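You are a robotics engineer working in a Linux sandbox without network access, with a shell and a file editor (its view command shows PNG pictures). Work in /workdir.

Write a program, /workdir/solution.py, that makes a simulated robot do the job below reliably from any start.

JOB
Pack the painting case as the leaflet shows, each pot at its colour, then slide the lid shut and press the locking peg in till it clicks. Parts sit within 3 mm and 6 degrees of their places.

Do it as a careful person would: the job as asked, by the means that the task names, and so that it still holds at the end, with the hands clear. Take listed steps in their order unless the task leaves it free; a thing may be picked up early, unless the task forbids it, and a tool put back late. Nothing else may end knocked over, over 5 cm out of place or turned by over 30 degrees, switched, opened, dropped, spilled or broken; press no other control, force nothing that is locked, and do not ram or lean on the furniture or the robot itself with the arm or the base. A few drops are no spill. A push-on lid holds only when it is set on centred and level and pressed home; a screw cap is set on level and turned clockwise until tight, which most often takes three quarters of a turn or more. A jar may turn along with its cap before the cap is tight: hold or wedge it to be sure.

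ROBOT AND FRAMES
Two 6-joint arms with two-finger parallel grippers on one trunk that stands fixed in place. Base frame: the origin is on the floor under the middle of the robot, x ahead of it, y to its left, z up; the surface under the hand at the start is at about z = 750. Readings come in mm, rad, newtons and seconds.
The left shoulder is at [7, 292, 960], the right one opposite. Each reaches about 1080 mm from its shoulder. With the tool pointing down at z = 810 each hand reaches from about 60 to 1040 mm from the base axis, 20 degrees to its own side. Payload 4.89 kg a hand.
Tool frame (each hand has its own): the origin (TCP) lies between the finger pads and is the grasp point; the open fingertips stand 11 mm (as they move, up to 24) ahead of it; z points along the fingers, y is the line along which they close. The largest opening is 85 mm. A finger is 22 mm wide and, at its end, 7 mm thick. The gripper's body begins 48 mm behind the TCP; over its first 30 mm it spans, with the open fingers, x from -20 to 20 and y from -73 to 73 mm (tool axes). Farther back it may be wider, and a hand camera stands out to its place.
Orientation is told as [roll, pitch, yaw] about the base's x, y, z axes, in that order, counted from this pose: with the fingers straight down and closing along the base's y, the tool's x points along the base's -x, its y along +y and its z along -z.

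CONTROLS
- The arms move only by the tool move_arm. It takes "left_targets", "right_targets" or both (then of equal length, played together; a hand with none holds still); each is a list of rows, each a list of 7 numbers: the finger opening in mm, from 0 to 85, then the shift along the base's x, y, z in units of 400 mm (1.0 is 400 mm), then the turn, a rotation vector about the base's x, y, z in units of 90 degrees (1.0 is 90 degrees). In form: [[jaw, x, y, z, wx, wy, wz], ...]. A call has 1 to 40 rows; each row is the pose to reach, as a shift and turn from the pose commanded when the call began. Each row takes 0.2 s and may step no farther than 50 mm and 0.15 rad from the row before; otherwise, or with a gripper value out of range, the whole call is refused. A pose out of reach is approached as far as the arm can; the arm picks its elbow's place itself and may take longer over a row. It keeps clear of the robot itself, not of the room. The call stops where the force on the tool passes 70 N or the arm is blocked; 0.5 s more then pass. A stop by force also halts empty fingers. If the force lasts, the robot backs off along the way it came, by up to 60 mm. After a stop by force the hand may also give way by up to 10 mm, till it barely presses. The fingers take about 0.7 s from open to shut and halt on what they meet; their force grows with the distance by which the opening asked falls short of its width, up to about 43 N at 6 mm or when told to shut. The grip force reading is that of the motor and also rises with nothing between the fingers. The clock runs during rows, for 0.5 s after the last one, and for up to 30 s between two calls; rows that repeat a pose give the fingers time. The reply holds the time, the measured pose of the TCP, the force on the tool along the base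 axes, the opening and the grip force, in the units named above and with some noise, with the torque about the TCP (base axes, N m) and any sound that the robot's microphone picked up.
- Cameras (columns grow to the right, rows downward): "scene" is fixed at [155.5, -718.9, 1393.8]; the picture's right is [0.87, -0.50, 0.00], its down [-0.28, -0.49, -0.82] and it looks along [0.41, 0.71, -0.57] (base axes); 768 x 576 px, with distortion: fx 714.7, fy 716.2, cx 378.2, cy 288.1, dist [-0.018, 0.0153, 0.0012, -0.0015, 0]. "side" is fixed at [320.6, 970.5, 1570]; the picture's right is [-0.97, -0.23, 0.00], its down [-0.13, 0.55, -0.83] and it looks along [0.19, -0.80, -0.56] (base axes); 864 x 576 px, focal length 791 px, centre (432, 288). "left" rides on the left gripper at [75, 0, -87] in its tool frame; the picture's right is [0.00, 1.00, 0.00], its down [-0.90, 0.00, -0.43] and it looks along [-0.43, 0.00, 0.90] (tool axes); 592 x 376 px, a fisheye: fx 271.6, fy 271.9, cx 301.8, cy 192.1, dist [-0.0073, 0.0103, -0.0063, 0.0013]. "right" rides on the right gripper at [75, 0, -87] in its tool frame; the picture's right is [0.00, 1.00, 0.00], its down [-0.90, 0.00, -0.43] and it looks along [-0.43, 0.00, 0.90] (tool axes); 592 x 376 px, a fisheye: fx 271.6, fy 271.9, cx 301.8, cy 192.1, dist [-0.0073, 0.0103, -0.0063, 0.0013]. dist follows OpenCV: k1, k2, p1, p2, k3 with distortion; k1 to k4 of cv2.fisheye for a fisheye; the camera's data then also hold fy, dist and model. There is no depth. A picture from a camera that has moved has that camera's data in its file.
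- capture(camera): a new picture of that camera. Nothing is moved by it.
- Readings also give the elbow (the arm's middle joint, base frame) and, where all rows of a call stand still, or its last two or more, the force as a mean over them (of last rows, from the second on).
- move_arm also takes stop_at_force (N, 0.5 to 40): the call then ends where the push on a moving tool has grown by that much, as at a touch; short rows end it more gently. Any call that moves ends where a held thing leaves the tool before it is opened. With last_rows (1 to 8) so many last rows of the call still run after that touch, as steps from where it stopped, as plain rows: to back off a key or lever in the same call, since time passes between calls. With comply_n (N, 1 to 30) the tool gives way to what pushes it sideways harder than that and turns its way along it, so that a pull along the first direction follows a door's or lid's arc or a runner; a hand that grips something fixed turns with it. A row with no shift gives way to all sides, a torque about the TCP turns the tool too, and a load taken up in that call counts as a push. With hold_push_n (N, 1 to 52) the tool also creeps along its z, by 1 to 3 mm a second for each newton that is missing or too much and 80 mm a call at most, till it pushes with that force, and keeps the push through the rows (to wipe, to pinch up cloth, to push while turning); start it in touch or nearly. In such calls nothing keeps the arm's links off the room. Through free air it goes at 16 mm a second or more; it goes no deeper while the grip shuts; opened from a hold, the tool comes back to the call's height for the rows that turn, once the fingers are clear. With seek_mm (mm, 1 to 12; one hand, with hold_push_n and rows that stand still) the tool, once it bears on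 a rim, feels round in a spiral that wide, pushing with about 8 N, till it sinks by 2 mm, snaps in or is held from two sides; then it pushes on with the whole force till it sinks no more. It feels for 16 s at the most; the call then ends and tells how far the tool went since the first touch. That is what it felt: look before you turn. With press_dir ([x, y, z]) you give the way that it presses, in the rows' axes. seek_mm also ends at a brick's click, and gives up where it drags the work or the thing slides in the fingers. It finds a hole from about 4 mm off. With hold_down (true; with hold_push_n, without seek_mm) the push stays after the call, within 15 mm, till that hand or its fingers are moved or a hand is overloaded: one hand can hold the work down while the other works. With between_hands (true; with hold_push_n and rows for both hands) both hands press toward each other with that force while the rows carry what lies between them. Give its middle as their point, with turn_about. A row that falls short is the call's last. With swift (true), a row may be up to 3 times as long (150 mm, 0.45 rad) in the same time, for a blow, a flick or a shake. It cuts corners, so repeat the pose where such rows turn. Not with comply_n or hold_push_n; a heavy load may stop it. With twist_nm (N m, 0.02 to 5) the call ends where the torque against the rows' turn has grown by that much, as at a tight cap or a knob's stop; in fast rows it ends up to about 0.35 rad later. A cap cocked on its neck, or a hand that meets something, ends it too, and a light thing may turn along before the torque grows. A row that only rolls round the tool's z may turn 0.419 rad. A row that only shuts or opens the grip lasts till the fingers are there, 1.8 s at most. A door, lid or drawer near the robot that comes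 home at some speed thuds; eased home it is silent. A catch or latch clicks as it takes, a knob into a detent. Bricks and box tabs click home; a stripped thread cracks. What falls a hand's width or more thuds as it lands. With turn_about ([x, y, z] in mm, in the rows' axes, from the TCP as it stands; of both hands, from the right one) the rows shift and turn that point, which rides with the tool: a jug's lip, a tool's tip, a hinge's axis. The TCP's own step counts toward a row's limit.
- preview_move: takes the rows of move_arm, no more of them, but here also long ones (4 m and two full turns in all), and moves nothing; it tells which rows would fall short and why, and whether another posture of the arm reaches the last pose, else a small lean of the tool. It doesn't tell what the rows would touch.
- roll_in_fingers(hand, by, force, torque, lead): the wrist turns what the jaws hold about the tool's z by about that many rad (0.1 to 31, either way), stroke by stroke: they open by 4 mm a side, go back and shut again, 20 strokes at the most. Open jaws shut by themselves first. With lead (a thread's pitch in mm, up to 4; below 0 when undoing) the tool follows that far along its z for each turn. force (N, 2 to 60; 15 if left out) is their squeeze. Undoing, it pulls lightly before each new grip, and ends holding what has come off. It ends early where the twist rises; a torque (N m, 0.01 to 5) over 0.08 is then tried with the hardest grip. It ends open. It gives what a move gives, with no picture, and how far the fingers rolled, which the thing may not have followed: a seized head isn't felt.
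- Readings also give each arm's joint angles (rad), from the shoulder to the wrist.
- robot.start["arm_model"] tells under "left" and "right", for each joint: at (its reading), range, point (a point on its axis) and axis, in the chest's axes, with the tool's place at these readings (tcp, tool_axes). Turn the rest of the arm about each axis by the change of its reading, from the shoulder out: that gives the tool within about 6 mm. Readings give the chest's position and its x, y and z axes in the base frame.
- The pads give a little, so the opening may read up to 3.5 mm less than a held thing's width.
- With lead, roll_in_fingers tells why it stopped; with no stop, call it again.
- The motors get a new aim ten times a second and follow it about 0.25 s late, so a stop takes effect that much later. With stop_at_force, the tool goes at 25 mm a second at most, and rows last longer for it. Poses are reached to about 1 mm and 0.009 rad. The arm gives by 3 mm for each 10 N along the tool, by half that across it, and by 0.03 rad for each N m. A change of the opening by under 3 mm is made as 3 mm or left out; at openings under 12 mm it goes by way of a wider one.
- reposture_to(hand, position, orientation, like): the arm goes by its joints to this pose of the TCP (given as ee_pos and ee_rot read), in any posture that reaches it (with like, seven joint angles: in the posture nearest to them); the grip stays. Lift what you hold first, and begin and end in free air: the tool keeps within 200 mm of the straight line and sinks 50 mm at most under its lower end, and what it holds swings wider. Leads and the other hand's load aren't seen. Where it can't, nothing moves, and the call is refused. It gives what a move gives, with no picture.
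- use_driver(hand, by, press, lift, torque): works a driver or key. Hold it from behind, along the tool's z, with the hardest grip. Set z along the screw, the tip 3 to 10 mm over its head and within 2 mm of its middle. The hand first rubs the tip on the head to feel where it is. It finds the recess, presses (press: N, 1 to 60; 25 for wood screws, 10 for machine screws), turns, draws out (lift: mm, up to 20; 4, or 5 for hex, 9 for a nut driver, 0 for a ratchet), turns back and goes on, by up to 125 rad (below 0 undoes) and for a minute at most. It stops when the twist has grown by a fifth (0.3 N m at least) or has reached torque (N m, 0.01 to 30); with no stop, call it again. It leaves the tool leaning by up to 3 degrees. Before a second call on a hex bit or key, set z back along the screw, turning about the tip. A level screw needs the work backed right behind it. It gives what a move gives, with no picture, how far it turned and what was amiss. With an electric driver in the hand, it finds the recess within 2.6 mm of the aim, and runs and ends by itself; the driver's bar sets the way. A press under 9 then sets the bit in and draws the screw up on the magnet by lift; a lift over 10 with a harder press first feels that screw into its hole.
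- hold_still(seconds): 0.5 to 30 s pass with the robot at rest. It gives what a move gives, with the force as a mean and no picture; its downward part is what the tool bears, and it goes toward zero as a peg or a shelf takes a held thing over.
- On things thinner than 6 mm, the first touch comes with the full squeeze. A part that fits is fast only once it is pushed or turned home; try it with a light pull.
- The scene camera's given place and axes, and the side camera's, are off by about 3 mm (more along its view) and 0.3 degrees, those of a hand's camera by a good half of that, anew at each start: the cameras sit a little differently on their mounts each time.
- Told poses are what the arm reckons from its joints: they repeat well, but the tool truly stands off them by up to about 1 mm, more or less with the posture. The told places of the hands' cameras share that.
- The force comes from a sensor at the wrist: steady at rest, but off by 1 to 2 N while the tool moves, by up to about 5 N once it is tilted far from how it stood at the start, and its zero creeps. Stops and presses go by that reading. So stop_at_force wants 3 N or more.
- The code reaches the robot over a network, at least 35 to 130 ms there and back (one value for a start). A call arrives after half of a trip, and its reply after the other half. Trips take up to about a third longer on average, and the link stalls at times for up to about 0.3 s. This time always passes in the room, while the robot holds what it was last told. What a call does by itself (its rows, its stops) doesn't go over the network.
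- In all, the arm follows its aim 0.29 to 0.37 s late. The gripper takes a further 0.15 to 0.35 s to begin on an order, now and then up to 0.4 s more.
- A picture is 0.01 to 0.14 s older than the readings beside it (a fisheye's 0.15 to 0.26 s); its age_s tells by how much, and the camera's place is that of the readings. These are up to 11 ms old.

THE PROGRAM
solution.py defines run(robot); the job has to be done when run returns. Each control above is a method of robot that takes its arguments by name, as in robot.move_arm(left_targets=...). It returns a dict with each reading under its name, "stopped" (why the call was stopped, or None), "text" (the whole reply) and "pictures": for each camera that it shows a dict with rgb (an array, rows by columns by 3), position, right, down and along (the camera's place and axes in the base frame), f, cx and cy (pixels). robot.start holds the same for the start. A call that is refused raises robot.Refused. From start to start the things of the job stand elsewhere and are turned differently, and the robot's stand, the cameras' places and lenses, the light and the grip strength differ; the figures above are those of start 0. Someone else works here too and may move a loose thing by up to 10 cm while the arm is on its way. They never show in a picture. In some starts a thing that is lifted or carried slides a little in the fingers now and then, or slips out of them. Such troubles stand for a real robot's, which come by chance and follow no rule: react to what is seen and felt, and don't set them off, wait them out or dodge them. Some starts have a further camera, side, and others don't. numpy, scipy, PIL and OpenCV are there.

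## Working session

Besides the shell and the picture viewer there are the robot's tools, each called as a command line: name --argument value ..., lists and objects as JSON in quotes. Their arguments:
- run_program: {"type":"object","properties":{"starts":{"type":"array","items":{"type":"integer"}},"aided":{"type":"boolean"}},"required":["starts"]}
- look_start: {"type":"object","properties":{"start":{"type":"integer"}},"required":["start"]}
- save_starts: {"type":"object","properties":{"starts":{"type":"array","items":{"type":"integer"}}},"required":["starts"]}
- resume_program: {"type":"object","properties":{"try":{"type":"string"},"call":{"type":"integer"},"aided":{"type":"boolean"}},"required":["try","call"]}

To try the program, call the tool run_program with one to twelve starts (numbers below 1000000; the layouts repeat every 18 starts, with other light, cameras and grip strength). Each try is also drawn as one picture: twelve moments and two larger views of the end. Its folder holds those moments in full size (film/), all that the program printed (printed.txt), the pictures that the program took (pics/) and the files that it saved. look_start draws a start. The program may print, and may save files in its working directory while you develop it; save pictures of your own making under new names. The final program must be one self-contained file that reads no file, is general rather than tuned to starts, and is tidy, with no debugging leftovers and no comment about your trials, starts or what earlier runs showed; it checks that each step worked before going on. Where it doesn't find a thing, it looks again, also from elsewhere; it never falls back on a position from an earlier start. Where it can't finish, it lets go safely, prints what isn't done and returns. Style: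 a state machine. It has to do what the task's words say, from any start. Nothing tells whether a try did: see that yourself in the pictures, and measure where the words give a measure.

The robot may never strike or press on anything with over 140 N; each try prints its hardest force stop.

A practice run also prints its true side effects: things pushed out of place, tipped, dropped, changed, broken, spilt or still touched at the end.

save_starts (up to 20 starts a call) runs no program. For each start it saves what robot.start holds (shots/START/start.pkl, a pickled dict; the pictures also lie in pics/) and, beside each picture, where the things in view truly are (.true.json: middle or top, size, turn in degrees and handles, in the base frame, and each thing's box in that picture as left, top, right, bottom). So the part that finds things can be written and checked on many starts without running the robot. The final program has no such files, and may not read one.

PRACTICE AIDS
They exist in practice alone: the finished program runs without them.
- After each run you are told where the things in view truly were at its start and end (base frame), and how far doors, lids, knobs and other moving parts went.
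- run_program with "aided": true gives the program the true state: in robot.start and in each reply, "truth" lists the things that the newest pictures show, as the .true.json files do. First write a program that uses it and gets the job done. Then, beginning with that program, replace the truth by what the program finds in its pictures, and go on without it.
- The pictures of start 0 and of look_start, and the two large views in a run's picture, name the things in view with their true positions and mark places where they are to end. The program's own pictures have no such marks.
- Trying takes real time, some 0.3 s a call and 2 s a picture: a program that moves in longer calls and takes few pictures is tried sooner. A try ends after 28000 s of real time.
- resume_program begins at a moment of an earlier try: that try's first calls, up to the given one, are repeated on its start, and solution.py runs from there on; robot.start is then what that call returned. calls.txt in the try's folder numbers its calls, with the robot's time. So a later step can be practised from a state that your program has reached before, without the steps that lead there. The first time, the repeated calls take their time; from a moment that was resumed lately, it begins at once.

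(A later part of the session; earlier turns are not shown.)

```bash
cd /workdir && cat src/h_grips.py; sed -n 1,260p src/i_job.py
```

```text
# ---------------------------------------------------------------------------------------------
# Where the parts belong and how they are gripped
# ---------------------------------------------------------------------------------------------


@dataclass
class Handling:
    width: float            # between the fingers
    tip: tuple              # the fingertips in the part's axes (a rod's: above and along it)
    spare: float = 14       # by how much the fingers open wider on their way down
    inspect: tuple = (0, 12)    # from its place to where it is seen against a plain ground
    depth: float = 0        # from the first possible touch down to the seat
    push: float = 4         # with which it is set in
    caught: float = 0       # it is in its place's hold once it is this near to the seat
    search: tuple = ()      # shifts in the case's axes to try when it lands beside its place


LID_RUN = 240               # from where the lid's nose is held over the front wall till it is shut
LID_LIFTS = (0.8, 2, -0.4, 0.8)     # above the grooves' floors, from one attempt to the next
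AROUND = ((0, 0.9), (0, -0.9), (0.8, 0.5), (-0.8, 0.5), (0.8, -0.5), (-0.8, -0.5))
HANDLING = {
    'rib': Handling(6, (0, 0, -5), spare=16, inspect=(22, 24), push=6, caught=12),
    'pot': Handling(28, (0, 0, 5.6), inspect=(0, -102), depth=8, push=9, caught=4, search=AROUND),
    'candle': Handling(22, (0, -5, 8), depth=17, caught=9, search=((1, 0), (-1, 0))),
    'brush': Handling(9, (0, -6, 8), depth=10, caught=6.5, search=((1, 0), (-1, 0))),
    'lid': Handling(14, (0, -27, 4), spare=18, inspect=(0, -LID_RUN)),
    'peg': Handling(15, (0, 0, 3.5), inspect=(0, -70), depth=16, push=7, caught=9.5,
                    search=(*AROUND, (0, 1.8), (0, 2.7)))}

# A rib barely fits between the rails, so one corner goes first and leans on its rail: the shift
# towards that rail, the height above the seat and the tilt.
RIB_ENTRY = [(-0.8, 51, 4), (-0.8, 41.5, 4), (2.1, 41.5, 4), (1.9, 35, 2), (1.7, 28, 1), (1, 22, 0)]

# Grips on a part that has fallen over: the fingertips along its axis and beside it, the hand's
# lean from that side towards the part's top, the width, and what is to be done with the part.
RESCUES = {('rib', 'lying'): (0, 3.5, 30, 46.6, 'stand'),
           ('pot', 'lying'): (9, -3, 30, 28, 'stand'),
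           ('pot', 'overturned'): (0, 3, -60, 26, 'lay'),
           ('peg', 'lying'): (2, 0.5, 30, 15, 'pack'),
           ('peg', 'overturned'): (9, 3.5, -60, 15, 'lay')}
AMPLE_ROOM = 5              # around the fingers
NARROW_SPARE = 6
MOVE_COST = 3.5             # the room that it is worth not to have to move a part first


@dataclass(eq=False)
class Part:
    name: str
    kind: Kind
    tint: str
    place: np.ndarray       # in the case's axes
    yaws: tuple             # of the hand that may set it in, in the case's axes
    packed: bool = False
    setbacks: int = 0

    @property
    def handling(self):
        return HANDLING[self.kind.name]


def leaflet_steps(colours):
    """The parts in the leaflet's order, given the colours of the wells."""
    lengthwise = turn(X, -90)
    return [
        *(Part('rib', RIB, 'brown', pose((0, slot, 18)), (0,)) for slot in RIB_SLOTS),
        *(Part(f'{colour} pot', POT, colour, pose((*well, 20.5)), (90,))
          for colour, well in zip(colours, WELLS)),
        *(Part('candle', CANDLE, 'white', pose((x, -38.8, 25), lengthwise), (90, -90))
          for x in (35, -35)),
        Part('brush', BRUSH, 'purple', pose((0, -36.4, 26), lengthwise), (90, -90)),
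        Part('lid', LID, 'pink', pose((0, -3, 41)), (90, -90)),
        Part('peg', PEG, 'brass', pose((0, -117, 43)), (-90,))]


def equivalent(kind, frame, other):
    """Of the poses in which the part looks as it does in frame, the one nearest to other."""
    if kind.round:
        return pose(frame[:3, 3], shortest_turn(other[:3, 2], frame[:3, 2]) @ other[:3, :3])
    if kind is RIB and frame[:3, 0] @ other[:3, 0] < 0:
        return frame @ pose(rotation=turn(Z, 180))
    return frame


def squared(kind, held):
    """A part's pose in the tool's axes once the closing fingers have centred and squared it."""
    rotation = held[:3, :3]
    if kind.round:
        correction = shortest_turn(rotation[:, 2], rotation[:, 2] * (1, 0, 1))
    else:
        across = rotation[:, np.abs(rotation[1]).argmax()]
        correction = shortest_turn(across, np.sign(across[1]) * Y)
    return pose(held[:3, 3] * (1, 0, 1), correction @ rotation)


def deviation(kind, frame, goal):
    """How far a part is from a goal, in mm and in degrees."""
    step = difference(equivalent(kind, frame, goal), goal)
    return norm(step[:3]), norm(step[3:])


@dataclass
class Grip:
    tool: np.ndarray
    width: float
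    opening: float          # of the fingers on their way down
    purpose: str            # pack, or set down on the board: move, stand or lay
    top: np.ndarray         # what is to point up when the part is set down, in the tool's axes
    cost: float = 0
    room: float = 0         # the least gap between the open fingers and anything else

    @property
    def approach(self):
        return self.tool @ pose((0, 0, -45))

    @property
    def play(self):
        return min((self.opening - self.width) / 2, AMPLE_ROOM)

    def resembles(self, other):
        return (norm(self.tool[:3, 3] - other.tool[:3, 3]) < 6
                and abs(self.tool[:3, 1] @ other.tool[:3, 1]) > 0.98)

    def holds(self, width):
        """Whether fingers that have closed to this width hold the part."""
        if self.purpose == 'move':
            return max(3, self.width - 13) < width < self.width + 2
        return abs(width - self.width + 0.4) < 1.6


def grips_at(part, tip, up, closing, width, purpose, top, cost=0):
    """The grips with the fingertips at a point: the hand either way round, wide or narrow."""
    for across in (unit(np.cross(up, closing)), -unit(np.cross(up, closing))):
        rotation = np.array([across, np.cross(across, up), -up]).T
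        tool = pose(tip + finger_reach(width) * up, rotation)
        for spare in (part.handling.spare, NARROW_SPARE):
            yield Grip(tool, width, width + spare, purpose, top @ rotation, cost)


def direct_grips(part, frame):
    """Grips on a part that lies or stands as it will in the case."""
    kind, width, tip = part.kind, part.handling.width, part.handling.tip
    centre, axis = frame[:3, 3], frame[:3, 2]
    if kind.long_axis is Z:
        up = unit(Z - axis[2] * axis)
        holds = [(centre + tip[1] * up + (tip[2] + slide) * axis, np.cross(up, axis))
                 for slide in (0, -7, 7)]
    elif kind.round:
        up, holds = axis, [(carry(frame, tip), closing) for closing in circle(1, 0, 36)[:18]]
    else:
        up, holds = axis, [(carry(frame, tip), np.cross(axis, frame[:3, :3] @ kind.long_axis))]
    for spot, closing in holds:
        yield from grips_at(part, spot, up, closing, width, 'pack', up)


def rescue_grips(part, frame):
    """Grips on a part that has fallen over. The camera is low now and high after the turn."""
    axis = frame[:3, 2]
    if axis[2] < -0.8:
        posture, sides = 'overturned', unit(np.cross(circle(1, 0, 18), axis))
    elif part.kind.round:
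        posture, sides = 'lying', [unit(Z - axis[2] * axis)]
    else:
        posture, sides = 'lying', [frame[:3, 1] * np.sign(frame[2, 1])]
    if (part.kind.name, posture) not in RESCUES:
        return
    along, beside, lean, width, purpose = RESCUES[part.kind.name, posture]
    for side in sides:
        up = np.cos(np.radians(lean)) * side + np.sin(np.radians(lean)) * axis
        tip = frame[:3, 3] + along * axis + beside * side
        top = side if purpose == 'lay' else axis
        for grip in grips_at(part, tip, up, np.cross(axis, side), width, purpose, top):
            if grip.top[0] > -0.1:
                yield grip


def toppling_grips(part, frame):
    """Grips on a rib that stands on its teeth. It is set down aslant, so that it falls flat."""
    up, closing = -frame[:3, 2], frame[:3, 1]
    return grips_at(part, frame[:3, 3] + 2 * up, up, closing, part.handling.width, 'lay',
                    unit(up + 0.6 * closing))


def proper_grips(part, frame):
    if part.kind.long_axis is Z or frame[2, 2] > 0.8:
        family = direct_grips
    else:
        family = toppling_grips if part.kind is RIB and frame[2, 2] < -0.8 else rescue_grips
    return [grip for grip in family(part, frame) if angle_between(grip.tool[:3, 2], -Z) < 42]


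def makeshift_grips(part, frame):
    """Grips across any stretch of a part, which serve to get it out of a tight place."""
    kind, centre = part.kind, frame[:3, 3]
    points = carry(frame, kind.whole.edges) - centre
    axis = frame[:3, :3] @ (Z if kind.round else kind.long_axis)
    girth = np.median(np.ptp(kind.whole.corners, axis=0))
    for yaw, (roll, pitch), slide in itertools.product(
            heading(axis) + np.arange(0, 180, 15), ((0, 0), (18, 0), (-18, 0), (0, 22), (0, -22)),
            np.linspace(-0.33, 0.33, 7)):
        axes = turn(Z, yaw) @ turn(X, roll) @ turn(Y, pitch)
        local = points @ axes
        stretch = local[np.abs(local[:, 0] - slide * kind.length) < 11]
        if len(stretch) < 10 or np.ptp(stretch[:, 1]) > girth + 11:
            continue
        _, middle, height = (stretch.min(0) + stretch.max(0)) / 2
        width = np.ptp(stretch[:, 1])
        for depth in (4.5, 1.5):
            tip = centre + axes @ (slide * kind.length, middle, height - depth)
            cost = (MOVE_COST + 2 * abs(slide) + abs(roll + pitch) / 40 - depth / 4
                    + max(0, width - girth) / 8 + 1.2)
            yield from grips_at(part, tip, axes[:, 2], axes[:, 1], width, 'move', axes[:, 2], cost)


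@functools.lru_cache(maxsize=64)
def hand_points(opening):
    """Points on the fingers and on the level of their tips between them, in tool axes."""
    points, tip = hand_solid(opening).edges, finger_reach(opening)
    between = box((-11, 0, 11), np.arange(-opening / 2, opening / 2, 4), [tip])
    return np.vstack([points[points[:, 2] > tip - 75], between])


def clearance(grip, obstacles):
    """The least gap between the open fingers and the part or the obstacles."""
    points = carry(grip.tool, hand_points(round(grip.opening)))
    return min(grip.play, *(solid.gap(frame, points, AMPLE_ROOM) for solid, frame in obstacles))


# ---------------------------------------------------------------------------------------------
# The job. Each state is a method that returns the next state.
# ---------------------------------------------------------------------------------------------

MOST_SETBACKS = 8
HEAVIEST_PART = 2.4         # less than the case weighs
BOARD_GRID = box(np.arange(-205, 120, 8), np.arange(-365, 380, 8), [0])
OVERVIEWS = [(x, y, 1060) for y in (40, 300, -220) for x in (600, 480, 700)]
STATIONS = [(-75, 220), (-75, -240), (-75, 0), (-170, -240), (-170, 220), (-170, 0),
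            (30, -260), (30, 240), (-75, -400), (-75, 400)]


class GiveUp(Exception):
    """The job can't be finished."""


class Job:
    def __init__(self, robot):
        self.robot = robot
        self.readings = dict(robot.start)
        self.left, self.right = (Arm(robot, side, self.readings) for side in ('left', 'right'))
        self.arm = self.left
        self.case = None
        self.parts = []
        self.part = None
        self.sightings = {tint: [] for tint in TINTS}   # the loose parts' poses as last seen
        self.mirages = {tint: [] for tint in TINTS}     # sightings that a closer look disproved
        self.bare = np.zeros(len(BOARD_GRID), bool)     # where the board was seen to be free
        self.whereabouts = None  # the pose of the part in work, as last seen
        self.grip = None        # the tool pose from which to grip it
        self.failed_grips = []
        self.tare = 0           # what the hand bears without it
        self.held = None        # its pose in the tool's axes
        self.misses = 0         # how often it failed to go in since it was gripped
        self.troubled = False   # whether the packed parts may have been disturbed

    def run(self):
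        state = self.find_case
        while state:
            try:
                state = state()
            except (Setback, self.robot.Refused) as setback:
                print(f'{self.part.name if self.part else "case"}: {setback}')
                state = self.recover
            except GiveUp as reason:
                print(f'Stopping: {reason}')
                state = self.finish

    # What is known about the room ------------------------------------------------------------

    def at(self, x, y, z, yaw=0):
        """An upright tool pose in the case's axes."""
        return self.case @ upright_tool((x, y, z), yaw)

    @property
    def lid(self):
        return next(part for part in self.parts if part.kind is LID)

    def in_grooves(self, frame):
        """Whether the part in work is the lid, and caught under the rails in this pose."""
        x, y, z = carry(inverse(self.case @ self.lid.place), frame[:3, 3])
        return self.part.kind is LID and abs(x) < 6 and -215 < y < 10 and abs(z) < 9

    def packed_solids(self, apart_from=None):
        return [(part.kind.whole, self.case @ part.place) for part in self.parts
                if part.packed and part is not apart_from]

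    def loose_solids(self, apart_from=None):
        kinds = {part.tint: part.kind for part in self.parts}
        return [(kinds[tint].whole, frame) for tint, frames in self.sightings.items()
                for frame in frames if not (tint == self.part.tint and apart_from is not None
                                            and norm(frame[:3, 3] - apart_from[:3, 3]) < 15)]

    def surroundings(self, apart_from=None):
        return [(CASE, self.case), *self.packed_solids(), *self.loose_solids(apart_from)]

    def over_case(self, point, margin=0):
        x, y, _ = carry(inverse(self.case), point)
        return abs(x) < 66 + margin and abs(y) < 124 + margin

    def ground_under(self, point):
        """The height of the case's floor, the board or the table at a point."""
        if self.over_case(point):
            return self.case[2, 3] + CASE_FLOOR
        x, y, _ = carry(inverse(self.case), point)
        on_board = abs(x + 45) < 170 and abs(y - 4) < 380
        return self.case[2, 3] - (0 if on_board else BOARD_THICKNESS)

    def floor_under(self, point):
        """The height of what a thing at this point would rest on."""
        if self.over_case(point):
            return self.case[2, 3] + (43 if self.lid.packed else 15)
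        return self.ground_under(point)

    def within_bounds(self, point):
        x, y, _ = carry(inverse(self.case), point)
        return -340 < x < 200 and abs(y) < 540

    def shares(self, view, tint):
        """Where the picture has a tint, apart from known things that have much the same."""
        known = [(view.hand, view.tool, 2)]
        known += [(part.kind.whole, self.case @ part.place, 2) for part in self.parts
                  if part.packed and part.kind is not LID and tint in (part.tint, 'brass')]
        if self.lid.packed:
            known = [known[0], (LID.marks, self.case @ self.lid.place, 2)]
        known += [(RING, self.case @ part.place, 2) for part in self.parts
                  if part.kind is POT and not part.packed and tint in (part.tint, 'brass')]
        if tint in ('brown', 'brass'):
            known += [(WALLS, self.case, 2)]
            known += [(part.kind.whole, frame, 4) for part in self.parts
                      if part.tint not in (tint, 'brass') for frame in self.sightings[part.tint]]
        unknown = ~np.any([view.mask(*thing) for thing in known], axis=0)
        return cv2.GaussianBlur(view.tint(tint) * unknown, (0, 0), 1.0)

    def starts(self, view, kind, shares, pixels, limit=STEEP):
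        """The most promising poses for a patch of colour, if it has a fitting size and place."""
        spots = view.on_plane(pixels, self.case[2, 3] + 10)
        middle, size = spots.mean(0), norm(np.ptp(spots, axis=0)) / kind.length
        if not (self.within_bounds(middle) and view.faces(middle, limit) and 0.25 < size < 3):
            return []
        may_lean = self.troubled and kind is not LID and self.over_case(middle, kind.length / 2)
        ranked = sorted(guesses(view, kind, shares, pixels, self.floor_under(middle), may_lean),
                        key=lambda guess: -guess[0])
        return [frame for merit, frame in ranked[:6] if merit > max(0.2, 0.7 * ranked[0][0])]

    def find_all(self, view, kind, tint, screens):
        """The parts of one kind and tint that a picture shows, the likeliest first."""
        shares, found = self.shares(view, tint), []
        for pixels in itertools.islice(blobs(shares), 10):
            while len(pixels) >= 30:
                starts = self.starts(view, kind, shares, pixels)
                frame, quality = best_fit([view], kind, tint, starts[:4], screens, strict=True)
                if quality <= GOOD_FIT:
                    break
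                found.append((quality, frame))
                explained = view.mask(kind.whole, frame)
                shares[explained] = 0
                rest = pixels[~explained[pixels[:, 1], pixels[:, 0]]]
                pixels = rest if len(rest) < 0.8 * len(pixels) else []
        return [frame for _, frame in sorted(found, key=lambda pair: -pair[0])]

    def chart(self, view, screens=()):
        """Notes where a picture shows the board to be bare, and where not."""
        board = carry(self.case, BOARD_GRID)
        seen = view.sees(board, [(CASE, self.case), *screens]) & view.faces(board, 50)
        if seen.any():
            self.bare[seen] = sample(view.tint('grey'), view.project(board[seen])) > 0.5

    def scan(self, view):
        """Updates the sightings of all loose parts from a picture."""
        self.chart(view)
        screens = [(CASE, self.case), *self.packed_solids()]
        loose = [part for part in self.parts if not part.packed]
        loose.sort(key=lambda part: (part.kind is PEG, part.kind is RIB))
        for tint, kind in {part.tint: part.kind for part in loose}.items():
            found = [frame for frame in self.find_all(view, kind, tint, screens)
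                     if all(norm(frame[:2, 3] - old[:2, 3]) > 15 for old in self.mirages[tint])]
            unseen = [frame for frame in self.sightings[tint]
                      if all(norm(frame[:2, 3] - new[:2, 3]) > 20 for new in found)
                      and not (view.faces(frame[:3, 3]) and
                               view.sees(carry(frame, kind.whole.edges[::7]), screens, 15).all())]
            self.sightings[tint] = (found + unseen)[:sum(part.tint == tint for part in loose)]

    def sight_case(self, view, screens=()):
        """Follows the case, which has play on its board. Tells whether it was seen."""
        if self.lid.packed:
            return self.sight_lid(view, screens)
        case, share = fit_case(view, self.case, [*self.packed_solids(), *screens])
        if share > 0.6:
            self.case = case
        return share > 0.6

    def sight_lid(self, view, screens=()):
        """Follows the shut case by its lid."""
        lid, quality = fit_part([view], LID, self.lid.tint, self.case @ self.lid.place,
                                (4, 4, 0.02, 0.01, 0.01, 2), [(WALLS, self.case), *screens])
        if quality > GOOD_FIT:
            self.case = lid @ inverse(self.lid.place)
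        return quality > GOOD_FIT

    # Moving about ----------------------------------------------------------------------------

    def other(self, arm):
        return self.right if arm is self.left else self.left

    def ceiling(self):
        """The height over which nothing stands."""
        return 8 + max(carry(frame, solid.corners)[:, 2].max() for solid, frame in
                       [(CASE, self.case), *self.packed_solids(), *self.loose_solids()])

    def load(self):
        """How far the held part reaches, in the tool's axes. In a makeshift grip it may swing."""
        corners = carry(self.held, self.part.kind.whole.corners)
        if self.grip.purpose == 'move':
            return np.vstack([corners, norm(corners).max() * Z])
        return corners

    def lifted(self, tool, opening, load=None):
        """The tool pose raised, if need be, till the hand and its load clear everything."""
        points = hand_solid(opening).corners
        if load is not None:
            points = np.vstack([points, load])
        return shifted(tool, max(0, self.ceiling() - carry(tool, points)[:, 2].min()) * Z)

    def travel(self, arm, goal, opening=None, rest=3):
        """Up, across and down to a goal, with whatever the hand holds."""
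        laden = arm.gripped_width is not None
        load = self.load() if laden else None
        start, end = (self.lifted(tool, min(arm.width, 28), load) for tool in (arm.tool, goal))
        if start[2, 3] > arm.tool[2, 3] + 2:
            arm.reach(start, pace=12 if laden else 30)
        slow = laden and self.part.kind is LID
        arm.reach(end, goal, opening=opening, pace=25 if laden else 45,
                  twist=3.5 if slow else 8, rest=rest)

    def park(self, arm):
        spot = upright_tool(self.case[:3, 3] + (-60, 370 * arm.sign, 220), 0)
        if norm(spot[:3, 3] - arm.tool[:3, 3]) > 20:
            self.travel(arm, spot, WIDE_OPEN, rest=0)

    def work_at(self, point):
        """Takes the hand on the side of a point, and gets the other out of its way."""
        offset = point[1] - self.case[1, 3]
        if abs(offset) > 150:
            self.arm = self.left if offset > 0 else self.right
        self.park(self.other(self.arm))

    # States: getting to know the room --------------------------------------------------------

    def find_case(self):
        views = itertools.chain(
            (arm.view(self.robot.start['pictures'][arm.side]) for arm in (self.left, self.right)),
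            map(self.overview, OVERVIEWS))
        self.case = next((case for case in map(spot_case, views) if case is not None), None)
        if self.case is None:
            raise GiveUp('the case was not found')
        return self.calibrate

    def overview(self, position):
        arm = self.left if position[1] > 0 else self.right
        idle = self.other(arm)
        idle.move(upright_tool((550, 430 * idle.sign, 1060), 0))
        arm.move(upright_tool(position, 0), rest=3)
        return arm.look()

    def calibrate(self):
        """Each hand looks at the case from four sides, then over its half of the board."""
        for arm, station in ((self.right, STATIONS[1]), (self.left, STATIONS[0])):
            self.arm = arm
            self.park(self.other(arm))
            views = []
            for y, yaw, roll in ((-30, -90, 0), (0, 0, 22), (0, 0, -22), (50, 90, 0)):
                self.travel(arm, nudged(self.at(0, y, 105, yaw), [0, 0, 0, roll, 0, 0]), WIDE_OPEN)
                views.append(arm.look())
            case, share = calibrate(views, self.case)
            if share < 0.6:
                raise GiveUp('the case was not seen well')
            arm.mount.cast = board_cast(views[1], case)
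            if self.parts:
                arm.mount.offset = self.case[:3, 3] - case[:3, 3]
```

```bash
cd /workdir && sed -n 260,702p src/i_job.py
```

```text
                arm.mount.offset = self.case[:3, 3] - case[:3, 3]
                arm.aim = shifted(arm.aim, arm.mount.offset)
            else:
                self.case, self.parts = case, leaflet_steps(well_colours(views[-1], case))
                self.part = self.parts[0]
            self.survey(station)
        return self.choose

    def survey(self, station):
        self.work_at(carry(self.case, (*station, 0)))
        self.travel(self.arm, self.at(*station, 215), WIDE_OPEN)
        self.scan(self.arm.look())

    # States: one part after the other --------------------------------------------------------

    def choose(self):
        self.part = next((part for part in self.parts if not part.packed), None)
        if self.part is None:
            return self.finish
        self.whereabouts, self.failed_grips = self.case @ self.part.place, []
        return self.review if self.part.kind is LID and self.troubled else self.search

    def review(self):
        """After trouble, makes sure before the lid goes on that all is still in its place."""
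        self.troubled = False
        self.work_at(self.case[:3, 3])
        self.travel(self.arm, self.at(0, 50, 130, 90), WIDE_OPEN)
        view = self.arm.look()
        self.sight_case(view)
        for part in self.parts:
            if part.packed and part.kind is not RIB and not self.looks_packed(view, part):
                part.packed = False
                self.sightings[part.tint].append(self.case @ part.place)
        return self.choose

    def search(self):
        """Goes by the nearest sighting of the part, or looks round for it."""
        part, last = self.part, self.whereabouts[:3, 3]
        if part.setbacks > MOST_SETBACKS:
            raise GiveUp(f'the {part.name} could not be put in its place')
        x, y, _ = carry(inverse(self.case), last)
        for station in sorted(STATIONS, key=lambda station: norm(np.subtract(station, (x, y)))):
            if not self.sightings[part.tint]:
                self.survey(station)
        if not self.sightings[part.tint]:
            if not self.mirages[part.tint]:
                raise GiveUp(f'the {part.name} was not found')
            self.mirages[part.tint].clear()
            return self.search
        self.sightings[part.tint].sort(key=lambda frame: norm(frame[:3, 3] - last))
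        self.whereabouts = self.sightings[part.tint][0]
        return self.locate

    def plan_grip(self):
        """The grip with the most room for the fingers, less what it costs in turns and detours."""
        part, frame = self.part, self.whereabouts
        obstacles = [(FITTINGS, self.case), *self.packed_solids(), *self.loose_solids(frame)]

        def cost(grip):
            total = grip.cost + abs(lean_and_yaw(grip.tool)[3] - part.yaws[0]) / 900
            if grip.purpose == 'pack':
                seat = self.seat(inverse(grip.tool) @ frame)
                total += abs(lean_and_yaw(seat)[3] - part.yaws[0]) / 200
            total += 2.2 * sum(grip.resembles(failed) for failed in self.failed_grips)
            return total - 0.6 * (self.grip is not None and grip.resembles(self.grip))

        best, merit = None, -np.inf
        for family in (proper_grips, makeshift_grips):
            if family is makeshift_grips and (part.kind is LID or merit > AMPLE_ROOM - MOVE_COST):
                break
            grips = [grip for grip in family(part, frame) if self.arm.can_turn_to(grip.tool)]
            for price, grip in sorted(zip(map(cost, grips), grips), key=lambda pair: pair[0]):
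                if grip.play - price > merit:
                    room = grip.room = clearance(grip, obstacles)
                    best, merit = max((best, merit), (grip, min(room, 3 * room - 5) - price),
                                      key=lambda pair: pair[1])
        if best is None:
            self.sightings[part.tint] = self.sightings[part.tint][1:]
            raise Setback('it lies so that it cannot be gripped')
        lowest = carry(best.tool, hand_solid(best.width).corners)[:, 2].min()
        best.tool = shifted(best.tool, max(0, self.ground_under(frame[:3, 3]) + 0.5 - lowest) * Z)
        return best

    def locate(self):
        """Looks at the part from aside and from right above its grip."""
        self.work_at(self.whereabouts[:3, 3])
        arm, views, self.grip = self.arm, [], None
        while True:
            self.grip = self.plan_grip()
            opening = self.grip.opening
            hover = self.lifted(self.grip.approach, opening)
            if len(views) > 1 and norm(difference(hover, arm.tool)) < 16:
                return self.grasp
            if not views:
                inward = np.sign(hover[:3, 1] @ (self.case[:3, 3] - hover[:3, 3]) + 1e-6)
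                hover, opening = shifted(hover, 55 * inward * hover[:3, 1] + 35 * Z), WIDE_OPEN
            self.travel(arm, hover, opening)
            if len(views) > 3:
                return self.grasp
            views.append(arm.look())
            self.measure(views)

    def measure(self, views):
        """Finds the part near where it was last seen, in all views at once."""
        part, last = self.part, self.whereabouts
        starts = [last] if part.kind is LID else [last, last @ pose(rotation=UPSIDE_DOWN)]
        for view in views[-2:]:
            shares, pixel = self.shares(view, part.tint), view.project(last[:3, 3])
            patches = sorted(blobs(shares), key=lambda pixels: norm(pixels - pixel).min())
            for pixels in patches[:1]:
                starts += self.starts(view, part.kind, shares, pixels, limit=65)
        screens = self.surroundings(last)
        frame, quality = best_fit(views, part.kind, part.tint, starts, screens)
        others = [seen for seen in self.sightings[part.tint]
                  if min(norm(seen[:3, 3] - near[:3, 3]) for near in (last, frame)) > 15]
        if quality < GOOD_FIT:
            self.sightings[part.tint] = others
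            self.mirages[part.tint].append(last)
            raise Setback('it is not where it was last seen')
        self.whereabouts, self.sightings[part.tint] = frame, [frame, *others]

    def grasp(self):
        arm, part, grip = self.arm, self.part, self.grip
        if part.kind is not LID and self.in_place(part, self.whereabouts):
            return self.tamp_peg if part.kind is PEG else self.note_packed
        if self.cornered():
            return self.drag
        self.tare = arm.read('force')[2]
        arm.move(grip.approach, grip.tool, opening=grip.opening, pace=5, stop_at_force=5)
        blocked = norm(arm.tool[:3, 3] - grip.tool[:3, 3]) > 2.5
        if grip.purpose == 'move' or not blocked:
            arm.move(opening=0)
        if arm.opening or not grip.holds(arm.width):
            self.failed_grips.append(grip)
            arm.move(opening=grip.opening)
            arm.move(grip.approach, pace=15)
            raise Setback('the fingers met something on their way down' if blocked
                          else 'the fingers did not close on it')
        arm.gripped_width, self.misses = arm.width, 0
        self.held = inverse(arm.tool) @ self.whereabouts
        if grip.purpose != 'move':
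            self.held = squared(part.kind, self.held)
        self.sightings[part.tint] = self.sightings[part.tint][1:]
        return self.slide_lid if self.in_grooves(self.whereabouts) else self.lift

    def lift(self):
        """A part that lay in the case is raised bit by bit, to feel that the case stays behind."""
        arm = self.arm
        if self.part.kind is not LID and self.over_case(self.whereabouts[:3, 3]):
            top = self.lifted(arm.aim, arm.width, self.load())
            for step in path(arm.aim, top, 12, 1):
                arm.reach(step, pace=4, rest=2)
                if self.tare - arm.read('force')[2] > HEAVIEST_PART:
                    self.failed_grips.append(self.grip)
                    arm.move(self.grip.tool, pace=2.5, stop_at_force=10)
                    self.let_go()
                    raise Setback('it is caught in the case')
        return self.align if self.grip.purpose == 'pack' else self.set_down

    def seat(self, held):
        """The tool pose that holds the part in its place."""
        part = self.part
        goal, options = self.case @ part.place, []
        lean = turn(Y, -np.sign(part.place[0, 3]) * 9) if part.kind is CANDLE else np.eye(3)
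        for yaw in part.yaws:
            wanted = self.case @ pose(rotation=lean) @ upright_tool((0, 0, 0), yaw)
            tool = equivalent(part.kind, goal, wanted @ held) @ inverse(held)
            options.append((norm(difference(tool, wanted)[3:]), tool))
        return min(options, key=lambda option: option[0])[1]

    def inspect(self):
        """Looks how the part sits in the fingers, and gives the picture."""
        part, view = self.part, self.arm.look()

        def fit(pitch, spread, reaches):
            pivot = pose((0, 0, 15), turn(Y, pitch)) @ pose((0, 0, -15))
            return fit_part([view], part.kind, part.tint, view.tool @ pivot @ self.held, spread,
                            reaches=reaches, axes=view.tool[:3, :3])

        frame, steady = fit(0, (0.1, 0.5, 0.05, 0.03, 0.05, 0.2), (3,))
        slid, quality = max((fit(pitch, (0.5, 0.5, 6, 0.1, 5, 0.3), (16, 8, 4))
                             for pitch in ((0,) if steady > 0.7 else (0, -12, 12, -24, 24))),
                            key=lambda result: result[1])
        before, after = (view.project(carry(equivalent(part.kind, option, frame),
                                            part.kind.whole.corners)) for option in (frame, slid))
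        if part.kind is LID or (quality > steady + 0.08 and norm(after - before).max() > 2.5):
            frame = slid
        if max(quality, steady) > 0.4:
            self.held = inverse(view.tool) @ frame
        return view

    def align(self):
        """Sees the held part and the case in one picture."""
        arm, part = self.arm, self.part
        spot = shifted(self.seat(self.held), self.case[:3, :2] @ part.handling.inspect)
        self.travel(arm, self.lifted(spot, arm.width, self.load()))
        view = self.inspect()
        if part.kind is LID:
            return self.enter_lid
        self.sight_case(view, [(part.kind.whole, view.tool @ self.held)])
        return self.enter_rib if part.kind is RIB else self.insert

    def enter_rib(self):
        """Brings the rib in between the rails. The two ribs lean on opposite sides."""
        arm, part = self.arm, self.part
        side = (-1) ** (self.parts.index(part) + self.misses)
        frame = equivalent(RIB, self.case @ part.place, self.seat(self.held) @ self.held)
        across, along = side * self.case[:3, 0], side * self.case[:3, 1]
        tools = [nudged(frame, np.r_[shift * across + height * Z, tilt * along])
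                 @ inverse(self.held) for shift, height, tilt in RIB_ENTRY]
        self.travel(arm, tools[0], rest=0)
        arm.move(*tools[1:], shifted(tools[-1], -25 * Z), pace=2.5,
                 stop_at_force=part.handling.push)
        height = arm.tool[2, 3] - self.seat(self.held)[2, 3]
        return self.release if height < part.handling.caught else self.withdraw

    def insert(self):
        """Lowers the part by feel; where it lands beside its seat, tries a little aside."""
        arm, part = self.arm, self.part
        seat, entry = self.seat(self.held), part.handling.depth + 4
        self.travel(arm, shifted(seat, entry * Z), rest=0)
        for shift in [(0, 0), *part.handling.search]:
            goal = shifted(seat, self.case[:3, :2] @ shift)
            if any(shift):
                arm.move(shifted(arm.aim, 2 * Z), shifted(goal, entry * Z), pace=2, rest=1)
            arm.move(shifted(goal, -4 * Z), pace=2.5, stop_at_force=part.handling.push)
            height = arm.tool[2, 3] - seat[2, 3]
            if height < part.handling.caught:
                return self.press_peg if part.kind is PEG else self.release
            entry = height + 2
        return self.withdraw

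    def withdraw(self):
        self.misses += 1
        self.arm.reach(shifted(self.arm.aim, 25 * Z), pace=8)
        if self.misses > 3:
            raise Setback('it did not go into its place')
        return self.align

    def lid_tool(self, gap, lift=0, dip=0):
        """The tool pose that holds the lid a gap short of shut, lifted and its nose dipped."""
        lid = shifted(self.part.place, (0, -gap, lift))
        pivot = pose(carry(lid, self.part.handling.tip))
        dipped = nudged(pivot, [0, 0, 0, -dip, 0, 0]) @ inverse(pivot) @ lid
        return self.case @ dipped @ inverse(self.held)

    def lid_gap(self):
        return -(inverse(self.case @ self.part.place) @ self.arm.tool @ self.held)[1, 3]

    def enter_lid(self):
        """The side walls centre the lid's nose; dipped onto the grooves' floors, it slips in."""
        arm, lift = self.arm, LID_LIFTS[self.misses]
        arm.reach(self.lid_tool(LID_RUN, 14), self.lid_tool(LID_RUN, 7), pace=8)
        stuck = arm.move(self.lid_tool(LID_RUN, lift), self.lid_tool(218, lift),
                         self.lid_tool(210, lift, 1.8), self.lid_tool(185, lift, 1.8),
                         pace=3, twist=0.5, stop_at_force=7)
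        return self.draw_lid if stuck else self.slide_lid

    def slide_lid(self):
        """Slides the lid on till it stops."""
        for gap in (120, 50, -7):
            if gap < self.lid_gap() and self.arm.move(self.lid_tool(gap), pace=5, stop_at_force=5):
                break
        if self.lid_gap() > 4:
            return self.draw_lid
        # The hand gives way after a stop and takes the lid along, so it leans on once more.
        self.arm.move(shifted(self.arm.aim, 3.5 * self.case[:3, 1]), pace=1, rest=2)
        return self.release

    def draw_lid(self):
        """Draws a lid that has jammed back out of its grooves."""
        self.arm.move(self.lid_tool(LID_RUN, 1), pace=5, stop_at_force=12)
        if self.lid_gap() < LID_RUN - 10:
            raise Setback('it is stuck in its grooves')
        return self.withdraw

    def press(self, depth):
        """Presses straight down, and tells whether that ended with the click of a catch."""
        self.arm.move(shifted(self.arm.aim, -depth * Z), pace=1.5, stop_at_force=26)
        return any(sound in self.readings['text'] for sound in ('snap', 'click'))

    def press_peg(self):
        clicked = self.press(17)
        self.let_go()
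        return self.check if clicked else self.tamp_peg

    def tamp_peg(self):
        """Presses a peg that has not clicked yet with the tips of the shut fingers."""
        arm = self.arm
        head = self.at(*carry(self.part.place, (0, 0, 16 + finger_reach(0))), self.part.yaws[0])
        self.travel(arm, shifted(head, 17 * Z), opening=0)
        home = self.press(28) or abs(arm.tool[2, 3] - head[2, 3]) < 1.5
        arm.reach(shifted(arm.aim, 30 * Z), pace=10)
        if not home:
            raise Setback('it did not click')
        return self.check

    def let_go(self):
        """Opens the fingers a little and draws the hand back."""
        arm = self.arm
        self.whereabouts = arm.tool @ self.held
        arm.gripped_width = None
        arm.move(opening=max(13, arm.width + 8))
        arm.reach(arm.aim @ pose((0, 0, -35)), pace=15)

    def release(self):
        self.let_go()
        return self.check

    def in_place(self, part, frame):
        distance, angle = deviation(part.kind, frame, self.case @ part.place)
        return distance < 2.4 and angle < 4.5

    def looks_packed(self, view, part):
        screens = [(CASE, self.case), *self.packed_solids(apart_from=part)]
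        frame, quality = fit_part([view], part.kind, part.tint, self.case @ part.place,
                                  (3, 3, 0.3, 0.3, 0.3, 2), screens, (5, 3))
        if part.kind is BRUSH and reversal([view], frame) > 0.33:
            return False
        return quality > GOOD_FIT and self.in_place(part, frame)

    def check(self):
        arm, part = self.arm, self.part
        x, y, _ = part.place[:3, 3]
        self.travel(arm, self.at(x * 0.5, -60 if part.kind is LID else y + 15, 100, part.yaws[0]),
                    WIDE_OPEN)
        view = arm.look()
        if part.kind is LID:
            in_place = self.sight_lid(view)
        else:
            self.sight_case(view, [(part.kind.whole, self.case @ part.place)])
            in_place = self.looks_packed(view, part)
        if not in_place:
            self.sightings[part.tint].insert(0, self.whereabouts)
            raise Setback('it does not sit in its place')
        return self.note_packed

    def note_packed(self):
        self.part.packed = True
        self.sightings[self.part.tint] = [frame for frame in self.sightings[self.part.tint]
                                          if norm(frame[:3, 3] - self.whereabouts[:3, 3]) > 15]
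        return self.choose

    # States: trouble and the end -------------------------------------------------------------

    def cornered(self):
        """Whether the part lies so near to a side wall of the case that no grip has room."""
        point = self.whereabouts[:3, 3]
        return (self.over_case(point) and abs(carry(inverse(self.case), point)[0]) > 22
                and self.grip.room < 0.7 + 0.7 * len(self.failed_grips))

    def drag(self):
        """Draws the part towards the middle of the case, under the tips of the shut fingers."""
        arm = self.arm
        x, y, z = carry(inverse(self.case), self.whereabouts[:3, 3])
        centre = self.at(np.clip(x, -46, 46), np.clip(y, -97, 105), z + finger_reach(0))
        inward = -np.sign(x) * self.case[:3, 0]
        self.travel(arm, self.lifted(centre, 0), opening=0, rest=0)
        arm.move(centre, pace=2.5, stop_at_force=4)
        arm.move(shifted(arm.aim, -1.2 * Z), rest=2)
        arm.move(shifted(arm.aim, 34 * inward), pace=2.5, stop_at_force=8)
        self.whereabouts = shifted(self.whereabouts, 22 * inward)
        self.sightings[self.part.tint][0] = self.whereabouts
        self.part.setbacks += 1
        self.failed_grips = []
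        return self.search

    def free_spot(self, tool):
        """A shift along the board that puts the held part and the hand on bare board."""
        taken = KDTree(carry(self.case, BOARD_GRID[~self.bare])[:, :2])
        points = carry(tool, np.vstack([hand_solid(self.arm.width + 8).edges[::3],
                                        carry(self.held, self.part.kind.whole.edges[::3])]))
        low = points[points[:, 2] < self.case[2, 3] + 55, :2]
        side = self.arm.sign * np.arange(150, 331, 15)
        spots = carry(self.case, box(np.arange(-150, 61, 15), side, [0]))
        middle = spots.mean(0)
        return max(spots, key=lambda spot: min(taken.query(low + spot[:2])[0].min(), 30)
                   - norm(spot - middle) / 30) * (1, 1, 0)

    def set_down(self):
        """Stands or lays the held part on the board, so that it can be gripped anew."""
        arm, part = self.arm, self.part
        self.park(self.other(arm))
        self.travel(arm, self.lifted(self.at(-80, 230 * arm.sign, 100), arm.width, self.load()))
        view = arm.look() if self.grip.purpose == 'move' else self.inspect()
        self.chart(view, [(part.kind.whole, view.tool @ self.held)])
        tools = [upright_tool((0, 0, 0), arm.sign * yaw) for yaw in (100, 10)]
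        tools = [pose(rotation=shortest_turn(tool[:3, :3] @ self.grip.top, Z)) @ tool
                 for tool in tools]
        tool = tools[int((tools[0] @ self.held)[0, 2] > 0.7)]
        corners = carry(tool @ self.held, part.kind.whole.corners)
        tool = shifted(tool, (*-corners.mean(0)[:2], self.case[2, 3] - corners[:, 2].min()))
        part.setbacks += 0.5
        self.lower(shifted(tool, self.free_spot(tool)))
        return self.search

    def put_back(self):
        """Returns the held part to where it was taken from."""
        self.lower(equivalent(self.part.kind, self.whereabouts, self.grip.tool @ self.held)
                   @ inverse(self.held))
        return self.choose

    def lower(self, tool):
        self.travel(self.arm, self.lifted(tool, self.arm.width, self.load()), rest=0)
        self.arm.move(shifted(tool, -5 * Z), pace=2.5, stop_at_force=4)
        self.let_go()
        self.sightings[self.part.tint].insert(0, self.whereabouts)

    def recover(self):
        """Frees the hand and looks where the part has got to."""
        arm, part = self.arm, self.part
        if part is None:
            raise GiveUp('the case could not be reached')
        part.setbacks += 1
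        self.troubled = True
        if part.setbacks > MOST_SETBACKS + 3:
            raise GiveUp('the hand cannot move as it should')
        if arm.gripped_width is not None:
            if not self.in_grooves(arm.tool @ self.held):
                return self.put_back
            self.let_go()
            self.sightings[part.tint] = [self.whereabouts]
            return self.search
        if arm.opening == 0:
            self.whereabouts = pose(arm.tool[:3, 3])
            arm.move(opening=self.grip.opening)
        x, y, _ = carry(inverse(self.case), self.whereabouts[:3, 3])
        self.survey((np.clip(x, -170, 30), np.clip(y, -400, 400)))
        return self.search

    def finish(self):
        for arm in (self.arm, self.other(self.arm)):
            arm.gripped_width = None
            arm.move(opening=min(WIDE_OPEN, arm.width + 8))
            if self.case is not None:
                self.park(arm)
        missing = [part.name for part in self.parts if not part.packed]
        print(f'Not in place: {", ".join(missing)}' if missing or not self.parts
              else 'The case is packed, shut and locked.')


def run(robot):
    Job(robot).run()
```

```bash
cd /workdir && ls runs | tr '\n' ' ' ; echo; ls runs/016_start35 2>/dev/null; cat st.py; cat debug_tail.py; cat drop.py
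```

```text
002_start5 003_start16 004_start5 005_start5 006_start0 006_start16 006_start19 006_start4 007_start0 007_start1 007_start2 007_start3 008_start0 008_start1 008_start2 009_start2 010_start2 011_start0 011_start1 011_start2 012_start20 012_start21 012_start22 012_start23 012_start24 012_start25 012_start26 012_start27 012_start28 012_start29 012_start30 012_start31 013_start28 014_start22 014_start23 014_start25 014_start29 014_start31 014_start32 014_start33 014_start34 015_start35 015_start36 016_start37 016_start38 016_start39 016_start40 016_start41 016_start42 016_start43 016_start44 017_start42 018_start38 019_start45 019_start46 019_start47 019_start48 019_start49 019_start50 020_start45 021_start47 022_start48 023_start49 024_start51 024_start52 024_start53 024_start54 024_start55 024_start56 024_start57 024_start58 025_start54 026_start56 027_start52 028_start53 029_start59 029_start60 029_start61 029_start62 029_start63 029_start64 029_start65 029_start66 
"""statistics of a batch"""
import sys,glob,re,numpy as np
np.set_printoptions(precision=1,suppress=True,linewidth=170)
for d in sorted(sum([glob.glob(f'/workdir/runs/{a}*') for a in sys.argv[1:]],[])):
    try: L=open(d+'/log.txt').read().split('\n')
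    except: continue
    out=[];part=None;probes={};odd=[];state=''
    for i,l in enumerate(L):
        if l.startswith('> '):
            w=l.split(); state=w[1]; part=' '.join(w[2:4]).replace(' truth','').split(' [')[0]
        m=re.search(r'#(\d+).*TRUEHELD \[(.*?)\] tilt (\d+) est \[(.*?)\]',l)
        if m:
            t,e=(np.array(m.group(k).split(),float) for k in (2,4)); dd=t-e; tilt=int(m.group(3))
            if 'lid' in part: dd[2]+=8
            if np.abs(dd).max()>2.8 or min(tilt,abs(tilt-90))>2: odd.append(f'#{m.group(1)} {part} {dd} tilt{tilt}')
        if state=='insert' and 'stop_at_force' in l: probes[part]=probes.get(part,0)+1
        if state in('withdraw','tamp_peg','draw_lid','set_down','put_back') and l.startswith('> '): out.append(state+':'+part)
    print(d.split('/')[-1],'probes',{k:v for k,v in probes.items() if v>1+(k=='candle')},out or '','ODD',odd)


# ======================= development recorder (not part of the final program) =======================
import pickle as _pk, traceback as _tb, time as _time
np.set_printoptions(precision=2, suppress=True, linewidth=170)
_LOG = []
def _log(*a): _LOG.append(' '.join(str(x) for x in a))
class _Rec:
    def __init__(s, robot):
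        s.r = robot; s.calls = []; s.start = robot.start; s.Refused = robot.Refused; s.job = None; s.truth = robot.start.get('truth')
    def __getattr__(s, name):
        f = getattr(s.r, name)
        def g(**kw):
            try: r = f(**kw)
            except s.Refused as e:
                s.calls.append((name, kw, str(e))); _log('   REFUSED', e); raise
            s.calls.append((name, kw, dict(r))); n = len(s.calls)
            if r.get('truth'): s.truth = r['truth']
            if name == 'capture':
                o = ''; job = s.job
                if r.get('truth') and job.part and (job.arm.gripped_width or job.state_name == 'locate'):
                    ts = [t for t in r['truth'] if t['name'].endswith(job.part.kind.name) and (job.part.kind is not POT or t['name'].startswith(job.part.tint))]
                    if ts:
                        t = min(ts, key=lambda t: norm(np.array(t['centre']) - job.arm.tool[:3, 3]))
                        if job.arm.gripped_width: o = f"TRUEHELD {carry(inverse(job.arm.tool), t['centre'])} tilt {t['tilt']} est {job.held[:3, 3]}"
                        else: o = f"TRUE {carry(inverse(job.case), t['centre'])} yaw {t['yaw']} tilt {t['tilt']}"
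                _log(f'  #{n} capture', kw['camera'], o)
            elif name == 'preview_move': _log(f'  #{n} preview', r['text'][:300])
            else:
                side = kw.get('hand') or ('left' if 'left_targets' in kw else 'right'); rows = kw.get(side + '_targets', [])
                c = s.job.case[:3, 3] if s.job.case is not None else 0
                extra = [l[:150] for l in r['text'].split('\n') if l and not l.startswith(('left_', 'right_', 'chest', 'clock', 'left joints', 'right joints', 'stopped'))]
                _log(f"  #{n} {r['clock']} {side[0]}{len(rows)} p{np.array(r[side+'_ee_pos'])-c} r{np.degrees(r[side+'_ee_rot'])} F{r[side+'_force']} T{r[side+'_torque']} w{r[side+'_width']}",
                     {k: v for k, v in kw.items() if 'targets' not in k} or '', (r['stopped'] or '')[:45], extra or '')
            return r
        return g
def _rel(job, f):
    f = inverse(job.case) @ f; return f'{f[:3, 3]} z{f[:3, 2]} x{f[:3, 0]}'
def _instrument(job, rec):
    g = globals()
    def wrap(name, show):
        f = g.get('_o_' + name) or g[name]; g['_o_' + name] = f
        def w(*a, **k):
            r = f(*a, **k); show(r, *a, **k); return r
        g[name] = w
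    def who(): return [f.name for f in _tb.extract_stack()[-6:-2]]
    def s_fit(r, views, kind, tint, guess, *a, **k):
        w = who()
        if 'best_fit' not in w:
            ax = k.get('axes', np.eye(3)); d = difference(r[0], guess); _log('    fit', tint, round(r[1], 2), ax.T @ d[:3], ax.T @ d[3:])
            if _KEEP: _FITS.append((len(rec.calls), w[-1], views, kind, tint, r[0], r[1]))
    def s_best(r, views, kind, tint, starts, screens, **k):
        if r[0] is not None:
            _log('    best', tint, len(views), len(starts), round(r[1], 2), _rel(job, r[0])); _KEEP and _FITS.append((len(rec.calls), who()[-1], list(views), kind, tint, r[0], r[1]))
    wrap('fit_part', s_fit); wrap('best_fit', s_best)
    wrap('fit_case', lambda r, v, guess, *a, **k: _log('    case', round(r[1], 2), difference(r[0], guess)[[0, 1, 2, 5]]) if 'calibrate' not in who() else None)
    wrap('calibrate', lambda r, views, *a, **k: _log('    calib', round(r[1], 2), r[0][:3, 3], views[0].mount.error))
    for name in STATES:
        def mk(name, f):
            def w():
                o = ''; job.state_name = name
                if job.part and rec.truth and name in ('recover', 'note_packed'):
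                    ts = [t for t in rec.truth if t['name'].endswith(job.part.kind.name) and (job.part.kind is not POT or t['name'].startswith(job.part.tint))]
                    if ts:
                        t = min(ts, key=lambda t: norm(np.array(t['centre']) - job.arm.tool[:3, 3])); o = f"truth {np.array(t['centre']) - job.case[:3, 3]} {t['yaw']} {t['tilt']}"
                _log('>', name, job.part.name if job.part else '', o); return f()
            return w
        if hasattr(job, name): setattr(job, name, mk(name, getattr(job, name)))
STATES = 'find_case calibrate choose search locate grasp align enter_rib withdraw set_down insert slide_lid enter_lid draw_lid tamp_peg put_back press_peg release check note_packed recover finish review lift drag'.split()
_FITS = []; _KEEP = False
def run(robot, save=True):
    globals()['_KEEP'] = not save; rec = _Rec(robot); job = rec.job = Job(rec); _instrument(job, rec); t = _time.process_time()
    import builtins
    globals()['print'] = lambda *a: (_log('!!', *a), sum(l == _LOG[-1] for l in _LOG) > 2 or builtins.print(len(rec.calls), *a))
    try:
        if '_prepare' in globals(): _prepare(job)
        job.run()
    except Exception: _log(_tb.format_exc()); builtins.print(_tb.format_exc()[-900:])
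    finally:
        if save:
            _pk.dump((dict(robot.start), rec.calls), open('rec.pkl', 'wb')); open('log.txt', 'w').write('\n'.join(_LOG) + '\n')
        builtins.print('calls', len(rec.calls), 'cpu', round(_time.process_time() - t))
    return job

DROP_P = dict(rib=.3, pot=.25, candle=.4, brush=.6, lid=.5, peg=.6)
def _prepare(job):
    rng = np.random.default_rng(int(np.asarray(job.robot.start['pictures']['left']['rgb'], int).sum()))
    done = set(); align = job.align
    def w():
        part, arm = job.part, job.arm
        if part not in done and (done.add(part) or rng.random() < DROP_P[part.kind.name]):
            load = job.load(); seat = job.seat(job.held)
            spot = shifted(seat, job.case[:3, :2] @ part.handling.inspect)
            a, b, c = (job.lifted(t, arm.width, load) for t in (arm.tool, spot, seat))
            legs = [[*path(arm.aim, a, 12, 8)], [*path(a, b, 25, 8)]]
            if part.kind is not LID:
                legs += [[b] * 2, [*path(b, c, 25, 8)], [*path(c, shifted(seat, (part.handling.depth + 4 if part.kind is not RIB else 45) * Z), 10, 8)]]
            steps = sum(legs, []); k = int(rng.integers(1, len(steps)))
            n = len(legs[0]); arm.move(steps[min(k, n - 1)], pace=12)
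            if k >= n: arm.move(*steps[n:k + 1], pace=26, twist=8.2)
            arm.gripped_width = None
            arm.move(steps[min(k + 2, len(steps) - 1)], opening=arm.width + 10, pace=25); arm.move(opening=0)
            _log('!! INJECTED', part.name, k, len(steps)); job.troubled = True; return job.recover
        return align()
    job.align = w
```

```bash
cd /workdir && for d in runs/*; do if [ -f $d/printed.txt ]; then n=$(grep -c "not where it was last seen" $d/printed.txt); s=$(grep -c "slipped" $d/printed.txt); echo -n "$(basename $d):$n/$s "; fi; done
```

```text
002_start5:0/0 004_start5:0/0 005_start5:0/0 006_start0:0/0 006_start16:0/0 006_start19:0/0 006_start4:0/0 007_start0:1/0 007_start1:0/0 007_start2:0/0 007_start3:0/0 008_start0:0/0 008_start1:0/0 008_start2:0/0 009_start2:0/0 010_start2:0/0 011_start0:0/0 011_start1:0/0 011_start2:8/0 012_start20:4/0 012_start21:1/0 012_start22:0/1 012_start23:0/2 012_start24:9/0 012_start25:9/0 012_start26:0/0 012_start27:0/0 012_start28:0/0 012_start29:0/0 012_start30:0/1 012_start31:0/0 013_start28:0/0 014_start22:0/0 014_start23:0/0 014_start25:0/0 014_start29:0/0 014_start31:1/0 014_start32:0/0 014_start33:0/0 014_start34:1/0 015_start35:1/1 015_start36:0/0 016_start37:0/0 016_start38:0/1 016_start39:0/0 016_start40:0/0 016_start41:0/2 016_start42:0/0 016_start43:0/0 016_start44:0/0 017_start42:0/0 018_start38:0/0 019_start45:0/0 019_start46:0/0 019_start47:0/0 019_start48:0/0 019_start49:1/1 019_start50:0/0 020_start45:0/0 021_start47:0/0 022_start48:0/1 023_start49:0/0 024_start51:0/0 024_start52:0/1 024_start53:0/0 024_start54:0/0 024_start55:0/0 024_start56:0/2 024_start57:1/1 024_start58:0/0 025_start54:0/0 026_start56:0/0 027_start52:0/0 028_start53:0/0 029_start59:1/0 029_start60:0/2 029_start61:1/0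 029_start62:0/0 029_start63:0/0 029_start64:0/0 029_start65:0/1 029_start66:1/1 
```

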